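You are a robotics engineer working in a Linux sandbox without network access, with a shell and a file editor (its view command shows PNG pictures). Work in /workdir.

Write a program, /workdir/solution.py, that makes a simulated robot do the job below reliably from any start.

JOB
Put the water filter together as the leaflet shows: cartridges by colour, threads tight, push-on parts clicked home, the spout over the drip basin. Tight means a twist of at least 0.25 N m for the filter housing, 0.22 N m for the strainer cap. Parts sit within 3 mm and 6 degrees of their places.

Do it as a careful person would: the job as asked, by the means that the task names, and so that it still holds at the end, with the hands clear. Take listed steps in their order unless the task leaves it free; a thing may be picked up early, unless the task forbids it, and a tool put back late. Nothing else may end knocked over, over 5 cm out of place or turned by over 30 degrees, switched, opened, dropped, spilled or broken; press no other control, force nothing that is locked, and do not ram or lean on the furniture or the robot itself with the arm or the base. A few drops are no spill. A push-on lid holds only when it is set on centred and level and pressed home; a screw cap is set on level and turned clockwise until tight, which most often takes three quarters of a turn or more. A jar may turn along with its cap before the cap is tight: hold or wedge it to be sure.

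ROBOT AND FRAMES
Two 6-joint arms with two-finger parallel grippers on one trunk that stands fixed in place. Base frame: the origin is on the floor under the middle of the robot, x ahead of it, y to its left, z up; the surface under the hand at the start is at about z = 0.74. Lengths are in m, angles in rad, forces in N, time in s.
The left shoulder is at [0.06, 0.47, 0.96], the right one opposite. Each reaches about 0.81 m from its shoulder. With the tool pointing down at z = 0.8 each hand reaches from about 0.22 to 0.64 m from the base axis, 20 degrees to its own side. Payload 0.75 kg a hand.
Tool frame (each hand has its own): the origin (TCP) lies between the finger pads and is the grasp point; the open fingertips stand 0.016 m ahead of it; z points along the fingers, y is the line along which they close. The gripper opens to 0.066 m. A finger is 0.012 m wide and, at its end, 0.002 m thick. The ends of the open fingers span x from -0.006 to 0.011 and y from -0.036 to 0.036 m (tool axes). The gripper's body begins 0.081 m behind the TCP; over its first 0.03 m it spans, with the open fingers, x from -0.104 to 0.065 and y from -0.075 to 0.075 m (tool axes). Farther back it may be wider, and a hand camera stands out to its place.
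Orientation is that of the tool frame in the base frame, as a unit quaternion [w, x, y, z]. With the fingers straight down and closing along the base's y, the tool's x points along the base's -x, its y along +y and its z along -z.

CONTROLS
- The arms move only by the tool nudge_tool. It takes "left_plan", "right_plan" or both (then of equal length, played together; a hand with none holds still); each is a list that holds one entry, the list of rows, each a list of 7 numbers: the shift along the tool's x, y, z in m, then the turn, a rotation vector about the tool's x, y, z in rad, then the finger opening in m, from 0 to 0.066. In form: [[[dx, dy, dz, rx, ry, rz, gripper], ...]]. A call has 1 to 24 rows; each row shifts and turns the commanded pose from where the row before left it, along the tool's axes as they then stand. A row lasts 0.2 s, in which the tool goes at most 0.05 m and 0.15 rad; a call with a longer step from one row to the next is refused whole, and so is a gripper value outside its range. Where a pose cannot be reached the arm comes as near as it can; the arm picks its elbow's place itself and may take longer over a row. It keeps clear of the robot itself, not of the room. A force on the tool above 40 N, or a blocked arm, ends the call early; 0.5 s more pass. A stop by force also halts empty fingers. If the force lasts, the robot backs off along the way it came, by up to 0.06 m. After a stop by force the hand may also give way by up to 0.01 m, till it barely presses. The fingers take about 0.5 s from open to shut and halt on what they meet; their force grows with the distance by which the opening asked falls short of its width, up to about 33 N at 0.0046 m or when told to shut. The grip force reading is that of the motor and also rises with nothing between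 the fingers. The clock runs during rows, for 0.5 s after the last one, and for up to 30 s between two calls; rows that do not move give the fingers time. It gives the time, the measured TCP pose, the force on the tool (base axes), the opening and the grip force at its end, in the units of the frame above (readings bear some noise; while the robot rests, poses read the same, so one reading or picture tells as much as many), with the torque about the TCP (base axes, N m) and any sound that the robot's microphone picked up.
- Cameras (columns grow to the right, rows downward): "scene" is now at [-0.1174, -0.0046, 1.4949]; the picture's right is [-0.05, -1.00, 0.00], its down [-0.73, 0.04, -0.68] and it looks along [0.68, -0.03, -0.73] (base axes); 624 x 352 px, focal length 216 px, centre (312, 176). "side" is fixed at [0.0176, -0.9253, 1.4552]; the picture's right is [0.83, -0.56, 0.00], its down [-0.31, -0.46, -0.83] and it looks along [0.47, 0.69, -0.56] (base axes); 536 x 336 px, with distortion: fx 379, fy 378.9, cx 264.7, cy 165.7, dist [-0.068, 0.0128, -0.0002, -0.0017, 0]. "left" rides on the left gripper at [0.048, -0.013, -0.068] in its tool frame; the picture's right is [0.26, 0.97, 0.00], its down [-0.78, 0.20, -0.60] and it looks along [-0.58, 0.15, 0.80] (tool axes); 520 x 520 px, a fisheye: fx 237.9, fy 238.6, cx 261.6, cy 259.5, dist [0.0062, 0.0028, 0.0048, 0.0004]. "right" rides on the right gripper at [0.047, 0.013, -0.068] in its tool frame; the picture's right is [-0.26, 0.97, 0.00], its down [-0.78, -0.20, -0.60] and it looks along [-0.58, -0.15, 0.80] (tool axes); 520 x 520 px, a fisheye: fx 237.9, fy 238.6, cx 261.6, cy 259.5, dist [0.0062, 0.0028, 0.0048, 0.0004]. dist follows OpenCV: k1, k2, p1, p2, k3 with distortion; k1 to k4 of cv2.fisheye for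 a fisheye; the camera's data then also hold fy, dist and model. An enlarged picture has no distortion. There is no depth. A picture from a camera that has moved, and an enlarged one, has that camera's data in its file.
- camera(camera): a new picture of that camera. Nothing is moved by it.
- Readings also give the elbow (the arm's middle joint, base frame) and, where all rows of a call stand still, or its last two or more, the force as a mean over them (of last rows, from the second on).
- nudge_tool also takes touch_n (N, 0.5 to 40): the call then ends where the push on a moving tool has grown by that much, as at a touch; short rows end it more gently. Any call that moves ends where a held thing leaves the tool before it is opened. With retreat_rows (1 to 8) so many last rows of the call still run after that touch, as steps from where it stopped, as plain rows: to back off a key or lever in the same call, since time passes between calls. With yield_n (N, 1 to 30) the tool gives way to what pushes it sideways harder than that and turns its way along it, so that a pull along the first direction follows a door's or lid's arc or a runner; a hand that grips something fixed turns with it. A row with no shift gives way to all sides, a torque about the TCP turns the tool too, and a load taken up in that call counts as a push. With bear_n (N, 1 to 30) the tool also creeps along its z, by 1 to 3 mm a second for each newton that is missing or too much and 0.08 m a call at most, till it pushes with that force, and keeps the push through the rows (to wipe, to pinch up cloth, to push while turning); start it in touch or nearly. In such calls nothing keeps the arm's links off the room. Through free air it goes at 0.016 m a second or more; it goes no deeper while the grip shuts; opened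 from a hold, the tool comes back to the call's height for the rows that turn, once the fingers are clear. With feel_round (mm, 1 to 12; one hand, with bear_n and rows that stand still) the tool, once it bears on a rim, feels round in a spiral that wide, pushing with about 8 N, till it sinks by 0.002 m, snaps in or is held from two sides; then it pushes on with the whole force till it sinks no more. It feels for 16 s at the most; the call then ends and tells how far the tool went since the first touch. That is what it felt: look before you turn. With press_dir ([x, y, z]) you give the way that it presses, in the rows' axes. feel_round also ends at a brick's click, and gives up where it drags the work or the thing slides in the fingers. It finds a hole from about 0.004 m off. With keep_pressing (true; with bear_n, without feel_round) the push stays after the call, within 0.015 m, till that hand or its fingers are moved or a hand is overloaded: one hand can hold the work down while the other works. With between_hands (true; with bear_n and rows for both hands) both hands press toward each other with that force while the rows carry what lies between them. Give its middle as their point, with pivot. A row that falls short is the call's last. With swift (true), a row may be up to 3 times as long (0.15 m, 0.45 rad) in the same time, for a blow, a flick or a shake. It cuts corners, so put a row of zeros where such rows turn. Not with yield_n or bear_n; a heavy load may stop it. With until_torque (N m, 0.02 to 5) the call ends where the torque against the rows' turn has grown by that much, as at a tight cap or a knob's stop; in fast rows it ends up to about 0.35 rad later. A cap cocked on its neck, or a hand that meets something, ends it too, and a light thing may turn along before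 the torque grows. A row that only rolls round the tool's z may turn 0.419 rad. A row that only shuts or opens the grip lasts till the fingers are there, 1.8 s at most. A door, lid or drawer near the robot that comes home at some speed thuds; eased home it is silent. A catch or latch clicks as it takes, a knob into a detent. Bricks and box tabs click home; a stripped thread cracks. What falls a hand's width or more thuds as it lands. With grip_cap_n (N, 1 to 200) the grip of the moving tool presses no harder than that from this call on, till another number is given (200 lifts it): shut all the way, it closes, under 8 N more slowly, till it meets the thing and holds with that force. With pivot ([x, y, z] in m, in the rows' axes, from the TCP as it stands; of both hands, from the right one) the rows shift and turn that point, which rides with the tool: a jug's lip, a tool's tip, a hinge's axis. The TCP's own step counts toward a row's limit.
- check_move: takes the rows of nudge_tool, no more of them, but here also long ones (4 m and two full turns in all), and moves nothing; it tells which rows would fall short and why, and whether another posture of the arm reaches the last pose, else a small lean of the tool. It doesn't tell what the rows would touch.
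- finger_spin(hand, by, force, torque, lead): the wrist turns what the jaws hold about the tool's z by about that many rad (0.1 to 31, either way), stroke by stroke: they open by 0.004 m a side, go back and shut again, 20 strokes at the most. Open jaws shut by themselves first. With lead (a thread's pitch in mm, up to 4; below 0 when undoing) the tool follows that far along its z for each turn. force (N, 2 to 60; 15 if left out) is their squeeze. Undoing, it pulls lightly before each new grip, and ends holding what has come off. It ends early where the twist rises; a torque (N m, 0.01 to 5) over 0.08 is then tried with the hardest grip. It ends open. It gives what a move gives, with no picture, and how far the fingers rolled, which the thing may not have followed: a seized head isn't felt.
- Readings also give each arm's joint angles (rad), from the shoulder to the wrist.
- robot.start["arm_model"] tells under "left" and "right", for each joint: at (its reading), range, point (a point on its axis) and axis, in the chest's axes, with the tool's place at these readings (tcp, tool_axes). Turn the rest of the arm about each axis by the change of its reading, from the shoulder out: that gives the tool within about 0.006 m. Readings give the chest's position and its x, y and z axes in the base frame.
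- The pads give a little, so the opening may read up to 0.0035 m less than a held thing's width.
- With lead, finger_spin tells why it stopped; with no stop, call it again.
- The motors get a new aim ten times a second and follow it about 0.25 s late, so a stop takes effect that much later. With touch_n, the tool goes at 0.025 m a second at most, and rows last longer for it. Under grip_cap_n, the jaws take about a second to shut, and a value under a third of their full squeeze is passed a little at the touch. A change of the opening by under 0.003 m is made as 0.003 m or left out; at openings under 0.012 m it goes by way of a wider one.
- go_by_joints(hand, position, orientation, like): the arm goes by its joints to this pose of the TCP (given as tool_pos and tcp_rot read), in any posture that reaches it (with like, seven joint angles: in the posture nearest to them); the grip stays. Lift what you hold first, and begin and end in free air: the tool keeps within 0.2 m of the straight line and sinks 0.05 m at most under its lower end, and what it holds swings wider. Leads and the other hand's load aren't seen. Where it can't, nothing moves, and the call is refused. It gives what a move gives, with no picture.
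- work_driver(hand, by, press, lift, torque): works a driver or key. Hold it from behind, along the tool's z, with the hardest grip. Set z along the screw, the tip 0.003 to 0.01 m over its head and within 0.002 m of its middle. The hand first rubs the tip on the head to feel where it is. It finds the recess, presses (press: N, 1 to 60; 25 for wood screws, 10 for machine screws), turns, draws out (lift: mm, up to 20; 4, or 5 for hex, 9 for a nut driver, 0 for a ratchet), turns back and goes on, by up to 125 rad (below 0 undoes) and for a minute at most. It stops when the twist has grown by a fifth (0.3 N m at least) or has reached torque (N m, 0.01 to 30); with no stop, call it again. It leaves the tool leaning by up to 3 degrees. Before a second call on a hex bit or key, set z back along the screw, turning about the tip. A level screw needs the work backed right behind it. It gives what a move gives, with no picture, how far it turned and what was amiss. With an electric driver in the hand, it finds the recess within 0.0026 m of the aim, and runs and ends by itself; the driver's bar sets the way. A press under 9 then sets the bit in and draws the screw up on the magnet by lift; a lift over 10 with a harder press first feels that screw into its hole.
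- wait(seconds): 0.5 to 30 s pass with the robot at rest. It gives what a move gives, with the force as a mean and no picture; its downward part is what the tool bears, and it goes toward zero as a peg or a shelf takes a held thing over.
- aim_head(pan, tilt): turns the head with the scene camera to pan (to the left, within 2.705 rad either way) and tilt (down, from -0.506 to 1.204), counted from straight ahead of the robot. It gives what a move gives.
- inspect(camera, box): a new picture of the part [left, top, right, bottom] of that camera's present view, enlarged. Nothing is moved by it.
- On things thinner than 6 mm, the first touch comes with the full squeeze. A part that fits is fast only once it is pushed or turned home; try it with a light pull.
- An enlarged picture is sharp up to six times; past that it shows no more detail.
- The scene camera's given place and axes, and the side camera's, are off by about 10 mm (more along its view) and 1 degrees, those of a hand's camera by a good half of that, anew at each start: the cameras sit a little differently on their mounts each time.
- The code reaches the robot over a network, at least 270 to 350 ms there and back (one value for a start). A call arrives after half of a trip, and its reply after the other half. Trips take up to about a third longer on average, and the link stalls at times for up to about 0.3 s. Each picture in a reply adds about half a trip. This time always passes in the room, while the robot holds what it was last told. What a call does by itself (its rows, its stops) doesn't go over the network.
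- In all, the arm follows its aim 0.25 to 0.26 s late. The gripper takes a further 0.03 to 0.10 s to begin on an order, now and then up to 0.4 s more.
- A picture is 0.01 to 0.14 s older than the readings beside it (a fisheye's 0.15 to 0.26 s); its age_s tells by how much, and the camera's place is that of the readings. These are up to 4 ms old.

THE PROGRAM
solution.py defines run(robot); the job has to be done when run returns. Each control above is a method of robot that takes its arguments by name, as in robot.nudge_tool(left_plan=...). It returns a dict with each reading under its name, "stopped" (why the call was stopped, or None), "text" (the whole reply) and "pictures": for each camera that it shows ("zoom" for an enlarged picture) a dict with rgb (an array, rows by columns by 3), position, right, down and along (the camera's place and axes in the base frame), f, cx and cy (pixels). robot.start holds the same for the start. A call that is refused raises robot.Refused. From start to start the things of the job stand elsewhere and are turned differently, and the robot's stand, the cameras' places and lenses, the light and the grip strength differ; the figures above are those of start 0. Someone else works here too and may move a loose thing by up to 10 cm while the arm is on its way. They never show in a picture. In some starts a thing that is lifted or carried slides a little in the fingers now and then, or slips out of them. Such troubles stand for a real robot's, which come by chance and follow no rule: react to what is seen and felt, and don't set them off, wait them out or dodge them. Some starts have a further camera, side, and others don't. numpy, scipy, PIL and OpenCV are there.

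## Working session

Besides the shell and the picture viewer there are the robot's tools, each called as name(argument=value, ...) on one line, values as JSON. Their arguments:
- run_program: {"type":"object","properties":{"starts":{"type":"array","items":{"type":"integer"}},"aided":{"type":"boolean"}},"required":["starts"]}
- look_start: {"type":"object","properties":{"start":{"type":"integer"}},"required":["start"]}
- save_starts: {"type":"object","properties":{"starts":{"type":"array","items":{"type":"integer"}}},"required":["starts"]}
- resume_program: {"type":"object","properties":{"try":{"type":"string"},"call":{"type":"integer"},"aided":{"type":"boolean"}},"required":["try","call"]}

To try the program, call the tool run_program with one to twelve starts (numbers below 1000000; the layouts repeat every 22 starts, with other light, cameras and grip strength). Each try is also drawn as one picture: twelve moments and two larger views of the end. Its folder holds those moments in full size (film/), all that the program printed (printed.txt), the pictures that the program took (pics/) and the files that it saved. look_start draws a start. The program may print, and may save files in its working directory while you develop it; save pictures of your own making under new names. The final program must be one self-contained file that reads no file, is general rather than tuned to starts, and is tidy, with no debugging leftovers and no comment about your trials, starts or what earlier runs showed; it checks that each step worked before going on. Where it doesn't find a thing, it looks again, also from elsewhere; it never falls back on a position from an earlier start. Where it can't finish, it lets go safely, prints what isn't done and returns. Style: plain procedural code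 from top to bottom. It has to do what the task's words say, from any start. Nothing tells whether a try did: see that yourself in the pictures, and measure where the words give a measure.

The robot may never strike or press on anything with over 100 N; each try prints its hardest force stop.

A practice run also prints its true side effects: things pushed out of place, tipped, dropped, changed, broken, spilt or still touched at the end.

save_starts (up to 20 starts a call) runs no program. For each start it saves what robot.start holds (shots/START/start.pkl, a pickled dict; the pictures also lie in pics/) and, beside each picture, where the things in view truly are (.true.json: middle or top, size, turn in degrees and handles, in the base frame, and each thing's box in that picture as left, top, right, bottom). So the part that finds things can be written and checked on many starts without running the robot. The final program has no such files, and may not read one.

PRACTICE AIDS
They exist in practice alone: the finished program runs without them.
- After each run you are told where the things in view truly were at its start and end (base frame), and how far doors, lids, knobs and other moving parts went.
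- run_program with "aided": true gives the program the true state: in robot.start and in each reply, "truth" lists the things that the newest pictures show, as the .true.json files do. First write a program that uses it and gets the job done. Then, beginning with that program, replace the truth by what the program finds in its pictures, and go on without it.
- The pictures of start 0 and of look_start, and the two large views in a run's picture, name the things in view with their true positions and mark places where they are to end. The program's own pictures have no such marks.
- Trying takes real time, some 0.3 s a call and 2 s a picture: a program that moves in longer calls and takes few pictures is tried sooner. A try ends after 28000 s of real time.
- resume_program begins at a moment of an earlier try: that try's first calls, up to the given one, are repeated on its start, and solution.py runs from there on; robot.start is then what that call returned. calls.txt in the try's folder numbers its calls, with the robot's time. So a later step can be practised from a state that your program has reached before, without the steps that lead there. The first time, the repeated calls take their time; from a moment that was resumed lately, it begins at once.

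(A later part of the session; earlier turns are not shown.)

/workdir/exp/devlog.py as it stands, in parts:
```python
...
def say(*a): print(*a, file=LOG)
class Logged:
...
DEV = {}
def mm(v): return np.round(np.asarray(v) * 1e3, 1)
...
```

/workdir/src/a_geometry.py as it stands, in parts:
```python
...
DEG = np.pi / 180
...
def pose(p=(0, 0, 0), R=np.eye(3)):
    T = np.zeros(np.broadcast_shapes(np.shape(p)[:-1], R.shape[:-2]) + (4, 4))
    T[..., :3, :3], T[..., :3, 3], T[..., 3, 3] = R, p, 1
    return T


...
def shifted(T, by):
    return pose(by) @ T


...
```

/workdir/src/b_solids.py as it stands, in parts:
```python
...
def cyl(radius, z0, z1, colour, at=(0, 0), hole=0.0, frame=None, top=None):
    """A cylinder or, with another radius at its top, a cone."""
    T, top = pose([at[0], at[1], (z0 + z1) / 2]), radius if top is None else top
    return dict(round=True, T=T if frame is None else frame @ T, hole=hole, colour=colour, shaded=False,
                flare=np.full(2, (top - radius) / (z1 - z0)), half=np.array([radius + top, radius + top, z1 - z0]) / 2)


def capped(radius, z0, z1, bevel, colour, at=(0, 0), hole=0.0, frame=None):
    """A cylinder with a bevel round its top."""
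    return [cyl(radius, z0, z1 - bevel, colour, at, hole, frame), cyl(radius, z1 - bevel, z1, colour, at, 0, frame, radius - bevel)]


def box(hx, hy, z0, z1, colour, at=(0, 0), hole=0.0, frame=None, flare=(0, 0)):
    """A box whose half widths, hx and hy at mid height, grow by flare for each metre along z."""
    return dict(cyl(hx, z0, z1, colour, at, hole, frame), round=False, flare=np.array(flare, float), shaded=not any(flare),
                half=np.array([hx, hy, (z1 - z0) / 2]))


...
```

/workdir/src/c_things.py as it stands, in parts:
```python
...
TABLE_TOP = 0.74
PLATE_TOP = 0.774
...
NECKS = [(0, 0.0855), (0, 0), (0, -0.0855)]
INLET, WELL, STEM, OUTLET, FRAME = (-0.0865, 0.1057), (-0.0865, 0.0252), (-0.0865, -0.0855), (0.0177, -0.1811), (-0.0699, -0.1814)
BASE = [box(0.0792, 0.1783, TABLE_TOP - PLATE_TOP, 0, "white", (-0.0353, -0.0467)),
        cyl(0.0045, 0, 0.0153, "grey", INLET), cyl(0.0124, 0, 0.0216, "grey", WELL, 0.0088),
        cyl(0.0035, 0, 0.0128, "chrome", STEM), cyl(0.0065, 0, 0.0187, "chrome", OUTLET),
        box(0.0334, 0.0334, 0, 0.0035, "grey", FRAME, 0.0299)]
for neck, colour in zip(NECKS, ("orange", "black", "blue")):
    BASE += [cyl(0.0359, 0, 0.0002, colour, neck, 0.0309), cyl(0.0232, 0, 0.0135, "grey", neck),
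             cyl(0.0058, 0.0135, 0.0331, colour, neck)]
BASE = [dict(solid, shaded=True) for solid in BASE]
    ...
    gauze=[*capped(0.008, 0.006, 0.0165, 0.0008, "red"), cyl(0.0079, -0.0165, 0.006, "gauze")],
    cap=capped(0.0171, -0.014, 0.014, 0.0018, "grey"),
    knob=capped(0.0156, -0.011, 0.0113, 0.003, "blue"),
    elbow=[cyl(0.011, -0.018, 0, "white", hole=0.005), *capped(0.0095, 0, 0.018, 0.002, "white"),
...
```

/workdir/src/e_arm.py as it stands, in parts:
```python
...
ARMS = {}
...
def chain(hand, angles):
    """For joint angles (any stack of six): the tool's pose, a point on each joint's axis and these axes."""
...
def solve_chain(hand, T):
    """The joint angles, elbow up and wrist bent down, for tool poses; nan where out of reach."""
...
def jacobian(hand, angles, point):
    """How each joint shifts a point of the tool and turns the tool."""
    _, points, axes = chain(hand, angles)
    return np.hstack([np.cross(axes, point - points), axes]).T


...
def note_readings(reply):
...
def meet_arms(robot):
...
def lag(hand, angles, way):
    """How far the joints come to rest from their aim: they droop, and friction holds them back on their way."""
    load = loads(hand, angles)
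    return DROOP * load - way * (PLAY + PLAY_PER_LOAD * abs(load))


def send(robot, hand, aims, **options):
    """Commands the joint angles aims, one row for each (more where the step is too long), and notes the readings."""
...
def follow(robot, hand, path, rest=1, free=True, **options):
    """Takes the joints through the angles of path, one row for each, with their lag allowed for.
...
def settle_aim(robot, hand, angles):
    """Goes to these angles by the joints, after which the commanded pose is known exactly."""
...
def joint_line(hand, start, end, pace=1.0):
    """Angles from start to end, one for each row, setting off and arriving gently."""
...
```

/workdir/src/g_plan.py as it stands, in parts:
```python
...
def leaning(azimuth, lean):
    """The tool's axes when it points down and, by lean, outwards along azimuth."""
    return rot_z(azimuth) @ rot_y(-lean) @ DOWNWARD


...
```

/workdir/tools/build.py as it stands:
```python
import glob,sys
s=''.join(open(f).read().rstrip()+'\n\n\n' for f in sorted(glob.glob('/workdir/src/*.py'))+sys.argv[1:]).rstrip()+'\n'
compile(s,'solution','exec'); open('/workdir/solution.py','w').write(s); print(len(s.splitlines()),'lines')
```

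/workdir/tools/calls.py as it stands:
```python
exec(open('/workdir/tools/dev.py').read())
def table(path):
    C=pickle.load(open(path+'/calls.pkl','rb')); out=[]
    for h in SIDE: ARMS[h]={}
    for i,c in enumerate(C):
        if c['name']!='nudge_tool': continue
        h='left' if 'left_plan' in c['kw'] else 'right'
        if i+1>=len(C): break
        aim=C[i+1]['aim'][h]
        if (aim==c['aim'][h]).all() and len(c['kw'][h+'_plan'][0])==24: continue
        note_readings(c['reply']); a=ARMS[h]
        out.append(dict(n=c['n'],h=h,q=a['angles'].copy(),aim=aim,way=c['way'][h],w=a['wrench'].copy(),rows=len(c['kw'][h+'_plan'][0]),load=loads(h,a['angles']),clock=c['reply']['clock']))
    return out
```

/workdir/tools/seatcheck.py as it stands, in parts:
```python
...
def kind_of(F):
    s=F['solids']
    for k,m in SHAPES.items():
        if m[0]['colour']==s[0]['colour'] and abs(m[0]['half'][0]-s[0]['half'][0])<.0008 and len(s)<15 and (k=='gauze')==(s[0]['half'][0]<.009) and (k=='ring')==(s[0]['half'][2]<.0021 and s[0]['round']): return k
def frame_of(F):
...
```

```bash
cd /workdir; python3 - <<'E'
p='src/c_things.py'; s=open(p).read()
s=s.replace('''BASE = [box(0.0792, 0.1783, TABLE_TOP - PLATE_TOP, 0, "white", (-0.0353, -0.0467)),
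        cyl(0.0045, 0, 0.0153, "grey", INLET), cyl(0.0124, 0, 0.0216, "grey", WELL, 0.0088),''','''BASE = [box(0.0786, 0.1777, TABLE_TOP - PLATE_TOP, 0, "white", (-0.0355, -0.0466)),
        cyl(0.0046, 0, 0.0157, "grey", INLET), cyl(0.0125, 0, 0.0217, "grey", WELL, 0.0088),''')
s=s.replace('box(0.0334, 0.0334, 0, 0.0035, "grey", FRAME, 0.0299)','box(0.0333, 0.0333, 0, 0.004, "grey", FRAME, 0.03)')
s=s.replace('''cyl(0.0359, 0, 0.0002, colour, neck, 0.0309), cyl(0.0232, 0, 0.0135, "grey", neck),
             cyl(0.0058, 0.0135, 0.0331, colour, neck)]''','''cyl(0.036, 0, 0.0002, colour, neck, 0.0307), cyl(0.0233, 0, 0.0141, "grey", neck),
             cyl(0.0059, 0.0141, 0.034, colour, neck)]''')
s=s.replace('(-0.0865, 0.1057), (-0.0865, 0.0252), (-0.0865, -0.0855), (0.0177, -0.1811), (-0.0699, -0.1814)','(-0.0866, 0.1055), (-0.0866, 0.0252), (-0.0866, -0.0855), (0.0177, -0.1811), (-0.0698, -0.1812)')
s=s.replace('cap=capped(0.0171, -0.014, 0.014, 0.0018, "grey")','cap=capped(0.0176, -0.0142, 0.0142, 0.0018, "grey")').replace('knob=capped(0.0156, -0.011, 0.0113, 0.003, "blue")','knob=capped(0.0161, -0.0112, 0.0114, 0.003, "blue")')
open(p,'w').write(s)
E
sed -i "s/<.0008 and/<.0009 and/" tools/seatcheck.py
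python3 tools/seatcheck.py knob,cap 012_1 012_8 014_1 014_8 2>&1 | sort -k3,4 | sed 's/_start/_/;s/  */ /g' | grep -v "012.*table"
cat > exp/e5.py <<'E'
def run(robot):
    robot = DEV['robot'] = Logged(robot)
    meet_arms(robot); h = 'right'; arm = ARMS[h]
    T = pose([0.5, -0.1, 0.9], leaning(40 * DEG, 20 * DEG)); q = solve_chain(h, T)
    settle_aim(robot, h, solve_chain(h, shifted(T, [0, 0, 0.05])))
    follow(robot, h, joint_line(h, arm['angles'], q))
    for tag, f in (('zero', lambda: send(robot, h, [arm['aim']] * 2)), ('wait', lambda: note_readings(robot.wait(seconds=0.5))), ('zero8', lambda: send(robot, h, [arm['aim']] * 8)),
                   ('down', lambda: send(robot, h, [solve_chain(h, shifted(chain(h, arm['aim'])[0], [0, 0, -0.002]))] * 2))):
        say(tag)
        for k in range(14 if tag != 'wait' else 3):
            f(); say(np.round((arm['angles'] - arm['aim']) * 1e3, 1), mm(arm['read'][:3, 3] - chain(h, arm['aim'])[0][:3, 3]))
E
python3 tools/build.py exp/devlog.py exp/e5.py
```

```text
/012_1 18 cap seat off [ 0. -0.1 29.6] ray [ 0.53 0.47 -0.71] 139 share 0.68 base 0.78
/014_1 18 cap seat off [ 0.2 -0. 29.4] ray [ 0.55 0.4 -0.73] 140 share 0.64 base 0.73
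/014_1 20 cap seat off [ 1.3 -0.8 31.7] ray [ 0.79 -0.31 -0.54] 137 share 0.45 base 0.72
/014_1 10 cap table low 1.2 scale 1.2% share 0.67
/012_1 27 knob seat off [ 2.1 1.7 -1.8] ray [ 0.41 0.3 -0.86] 138 share 0.45 base 0.70
/012_8 12 knob seat off [ 0.4 0. -1. ] ray [ 0.44 0.42 -0.79] 144 share 0.48 base 0.71
/014_1 30 knob seat off [ 0.7 -0.2 1.6] ray [ 0.44 0.39 -0.81] 111 share 0.47 base 0.55
/014_8 19 knob seat off [ 0.3 -0.3 0.4] ray [ 0.47 0.45 -0.76] 121 share 0.71 base 0.75
/014_1 22 knob table low 0.4 scale 0.3% share 0.77
/014_8 11 knob table low -0.3 scale -0.3% share 0.75
1388 lines
```

run_program(starts=[0], aided=true)

```text
start 0: the program ran to its end; ended at 76 s after 47 calls; force stops 0; side effects: none; picture: runs/015_start0/film.png
truly, at the start (base frame, m): seal ring middle [0.36, -0.266, 0.759], turned -89.0 degrees; sediment cartridge middle [0.466, 0.286, 0.784], turned -164.0 degrees; seal ring middle [0.362, -0.344, 0.759], turned -89.0 degrees; carbon cartridge middle [0.547, 0.435, 0.784], turned -25.0 degrees; seal ring middle [0.363, -0.422, 0.759], turned -89.0 degrees; membrane cartridge middle [0.427, 0.216, 0.784], turned 93.0 degrees; gauze strainer middle [0.359, -0.028, 0.756], turned 110.0 degrees; drip basin middle [0.522, -0.328, 0.75], turned 51.0 degrees; drip grid middle [0.55, -0.577, 0.75], turned -49.0 degrees; filter housing middle [0.668, 0.228, 0.769], turned 2.0 degrees; filter housing middle [0.801, 0.436, 0.769], turned 69.0 degrees; filter housing middle [0.375, 0.097, 0.769], turned -141.0 degrees; strainer cap middle [0.384, 0.298, 0.754], turned 160.0 degrees; inlet elbow middle [0.557, 0.224, 0.75], turned -24.0 degrees; tap knob middle [0.69, -0.135, 0.751], turned 136.0 degrees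; swan-neck spout middle [0.672, -0.402, 0.835], turned -2.0 degrees
truly, at the end (base frame, m): seal ring middle [0.36, -0.266, 0.759], turned -89.0 degrees; sediment cartridge middle [0.466, 0.286, 0.784], turned -164.0 degrees; seal ring middle [0.362, -0.344, 0.759], turned -89.0 degrees; carbon cartridge middle [0.547, 0.435, 0.784], turned -25.0 degrees; seal ring middle [0.363, -0.422, 0.759], turned -89.0 degrees; membrane cartridge middle [0.427, 0.216, 0.784], turned 93.0 degrees; gauze strainer middle [0.359, -0.028, 0.756], turned 110.0 degrees; drip basin middle [0.522, -0.328, 0.75], turned 51.0 degrees; drip grid middle [0.55, -0.577, 0.75], turned -49.0 degrees; filter housing middle [0.668, 0.228, 0.769], turned 2.0 degrees; filter housing middle [0.801, 0.436, 0.769], turned 69.0 degrees; filter housing middle [0.375, 0.097, 0.769], turned -141.0 degrees; strainer cap middle [0.384, 0.298, 0.754], turned 160.0 degrees; inlet elbow middle [0.557, 0.224, 0.75], turned -24.0 degrees; tap knob middle [0.69, -0.135, 0.751], turned 136.0 degrees; swan-neck spout middle [0.672, -0.402, 0.835], turned -2.0 degrees
```

```bash
cd /workdir; cat runs/015_start0/log.txt | sed 's/  */ /g'
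```

```text
zero
[ 1. 7.9 6.6 -4.3 1.8 8.8] [-1.9 -1.7 -7. ]
[ 1.1 8.7 6.4 -3.5 2.9 8.6] [-2.2 -1.7 -7.5]
[ 1.1 8.6 7.9 -3.5 1.5 8.5] [-2.3 -1.8 -7.9]
[ 1.1 8.8 8.7 -3.1 0.7 6.5] [-2.4 -1.8 -8.2]
[ 0.9 9.8 7.2 -2.2 3. 5.9] [-2.5 -1.8 -8.4]
[ 1.1 9.8 8.1 -2.3 2.1 6.1] [-2.6 -1.8 -8.7]
[ 1.3 9.5 9.3 -2.4 1.1 6.4] [-2.8 -1.8 -8.9]
[ 1.4 9.5 10.1 -2.4 0.4 6.5] [-2.9 -1.8 -9.1]
[ 1.9 10.7 8.1 -4. 3.7 7.7] [-3. -1.9 -9.3]
[ 1.3 11.5 7.4 -3.8 3.6 7.1] [-2.7 -2. -9.5]
[ 1.3 11.6 7.6 -3.8 3.3 7.1] [-2.7 -2. -9.6]
[ 1.4 11.6 8.2 -3.4 2.8 5. ] [-2.8 -2. -9.8]
[ 1.5 11.6 9. -3.5 2.1 5.2] [ -2.9 -2. -10. ]
[ 1.9 12.5 7.6 -2.8 4.4 5.3] [ -3.2 -1.8 -10.2]
wait
[ 3. 11.7 9.7 -6.4 2. 8. ] [ -3.3 -1.8 -10.3]
[ 3.2 12.1 9.6 -6.4 1.6 8.2] [ -3.3 -1.7 -10.5]
[ 3.3 12.1 10.3 -6.5 0.9 8.3] [ -3.4 -1.7 -10.7]
zero8
[ 3. 11.8 11.3 -6.4 0.3 8. ] [ -3.4 -1.9 -10.8]
[ 2.8 12.9 9.9 -5.5 2.4 7.4] [ -3.5 -1.9 -11.1]
[ 2.7 13.2 10.1 -5.1 2.1 5.2] [ -3.5 -1.9 -11.3]
[ 3.2 13.7 10.2 -5.2 1.4 5.7] [ -3.6 -1.7 -11.6]
[ 3.2 13.9 10.5 -5.2 0.9 5.7] [ -3.6 -1.7 -11.8]
[ 3.3 13.9 11.2 -5.3 0.2 5.9] [ -3.7 -1.7 -12. ]
[ 3.2 15.3 8.7 -4.4 3.2 5.4] [ -3.7 -1.6 -12.1]
[ 3.1 15.1 10. -4.4 2. 5.3] [ -3.8 -1.7 -12.4]
[ 3.1 15.3 10.2 -4.4 1.7 5.3] [ -3.8 -1.7 -12.5]
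[ 3.1 15.5 10.4 -4.4 1.2 5.3] [ -3.8 -1.7 -12.7]
[ 3.3 15.3 11.1 -4.4 0.8 5.5] [ -3.9 -1.7 -12.8]
[ 3.1 15.5 11.1 -4. 0.7 3.3] [ -3.9 -1.7 -12.9]
[ 3. 14.7 12.2 -3.9 0.4 3.1] [ -4. -1.9 -12.8]
[ 3.1 14.5 12.8 -4. -0.1 3.2] [ -4.1 -1.9 -12.9]
down
[ 3.5 13.2 8.2 -5. 4. 4. ] [ -3.7 -1.5 -10.8]
[ 3.4 12.7 3.9 -4.6 3.9 5. ] [-2.8 -0.7 -9. ]
[ 3.3 9.6 4.3 -4.8 0.5 5. ] [-2.2 -0.3 -7.1]
[ 3.5 9.7 2. -4.9 2.6 5.3] [-2.1 -0.1 -6.5]
[ 3.8 10.5 1.4 -5.1 2.5 5.7] [-2.1 0.1 -6.7]
[ 3.5 9.4 1.1 -4.9 3.8 5.3] [-2.1 -0.1 -6.1]
[ 3. 11.6 -1.1 -4.8 3.8 4.8] [-1.6 -0. -6.6]
[ 3.5 11. -1.7 -5. 5.1 5.5] [-1.8 0.2 -6.1]
[ 3.2 12.6 -2.5 -4.9 4.2 5. ] [-1.5 0.2 -6.7]
[ 3. 12.1 -4. -4.8 6.3 4.9] [-1.4 0.2 -6. ]
[ 3. 12.4 -3.9 -4.8 5.8 4.9] [-1.4 0.2 -6.2]
[ 3. 11.5 -2.3 -4.8 5.2 4.9] [-1.6 -0. -6.2]
[ 2.9 10.7 -4. -4.8 7.7 4.8] [-1.5 -0. -5.3]
[ 2.1 13.6 -7.5 -3.6 10.1 3.4] [-1.1 -0. -5.9]
```

```bash
cd /workdir
cat > /tmp/k.py <<'E'
exec(open('/workdir/tools/calls.py').read())
R=[r for p in glob.glob('runs/014_start*')+glob.glob('runs/012_start*') for r in table(p)]
R=[r for r in R if abs(r['q']-r['aim']).max()>1e-6 and abs(r['q']-r['aim']).max()<.12]
tau=np.array([jacobian(r['h'],r['q'],chain(r['h'],r['q'])[0][:3,3]).T@r['w'] for r in R]); d=np.array([r['q']-r['aim'] for r in R]); L=np.array([r['load'] for r in R]); W=np.array([r['way'] for r in R]); Fz=np.array([r['w'][2] for r in R])
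print(len(R),(Fz>8).sum())
for j in range(6):
    A=np.column_stack([tau[:,j],L[:,j],W[:,j],np.ones(len(R))]); x=np.linalg.lstsq(A,d[:,j],rcond=None)[0]
    print(j,'d = tau,load,way,1:',np.round(x*1e3,2),'rms',np.round((A@x-d[:,j]).std()*1e3,1),'of',np.round(d[:,j].std()*1e3,1),'tau sd',tau[:,j].std().round(2))
for i in np.argsort(-Fz)[:12]: print(R[i]['h'][0],R[i]['n'],R[i]['w'][:3],'tau',np.round(tau[i],1),'d',np.round((d[i]-lag(R[i]['h'],R[i]['q'],W[i]))*1e3))
E
python3 /tmp/k.py
```

```text
878 31
0 d = tau,load,way,1: [ 0.75  0.   -4.1  -0.26] rms 4.0 of 5.8 tau sd 0.79
1 d = tau,load,way,1: [  2.44   2.86 -12.82  -1.96] rms 7.4 of 15.3 tau sd 1.89
2 d = tau,load,way,1: [ 0.93  4.31 -5.27 -3.52] rms 11.2 of 13.2 tau sd 2.21
3 d = tau,load,way,1: [ 8.   11.58 -1.73  0.62] rms 5.5 of 6.4 tau sd 0.18
4 d = tau,load,way,1: [ 0.96  6.84 -3.61 -1.64] rms 10.2 of 10.9 tau sd 1.72
5 d = tau,load,way,1: [  14.45 -165.3    -2.15   -0.24] rms 6.7 of 7.4 tau sd 0.08
r 60 [-7.3 -4.6 32.2] tau [  0.7 -19.1  -9.1   0.2  -0.6   0. ] d [  4. -67. -20.   6.  -2.  -3.]
r 59 [-8.7 -5.2 22.7] tau [  1.  -12.9  -5.3   0.3   0.4   0. ] d [  2. -44. -15.   9.   4.  -4.]
r 106 [-7.74 -8.03 20.07] tau [ 0.  -9.7 -2.7  0.3  1.5 -0.1] d [ -2.  -3.  -4.  -1. -27.   1.]
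r 67 [ 3.5  2.6 19. ] tau [ -0.1 -13.5  -8.9   0.   -3.1   0. ] d [  1. -81. -49.  -0. -59.   4.]
r 66 [16.  13.4 16.3] tau [  0.2 -13.2 -11.6  -0.1  -5.1  -0. ] d [  1. -60. -39.  -1. -41.   3.]
r 68 [-5.7 -3.7 15.9] tau [ 0.4 -9.4 -4.1  0.1 -0.3  0. ] d [ -0. -57. -16.   7. -23.  -1.]
r 59 [ 0.1 -1.7 15.1] tau [-0.4 -6.1 -2.4 -0.1  0.6 -0.1] d [ -1. -11.  -0.   0.  12.  -8.]
r 58 [-16.1  -5.2  14.2] tau [-0.6 -6.6 -1.1 -1.   3.3 -0.1] d [  5. -27.  -6. -12.   7.  -1.]
r 60 [ 4.62 -6.09 14.12] tau [-2.9 -5.4 -1.6 -1.1  0.9 -0.3] d [-43. -12.   0. -20.   8.  -6.]
r 103 [ -8.8 -10.4  14.1] tau [-0.7 -6.1 -0.4 -0.1  2.1 -0. ] d [ -0. -22.  -2.   0.   4.   2.]
l 146 [-7.3  8.3 14. ] tau [ 1.3 -7.6 -2.3 -0.3  0.5 -0.1] d [  3. -20.   2.   4.   7.  -6.]
r 84 [-1.5 -3.  13.5] tau [-0.1 -5.5 -1.6  0.1  1.   0.2] d [  2. -10.   0.  -0.   8.   3.]
```

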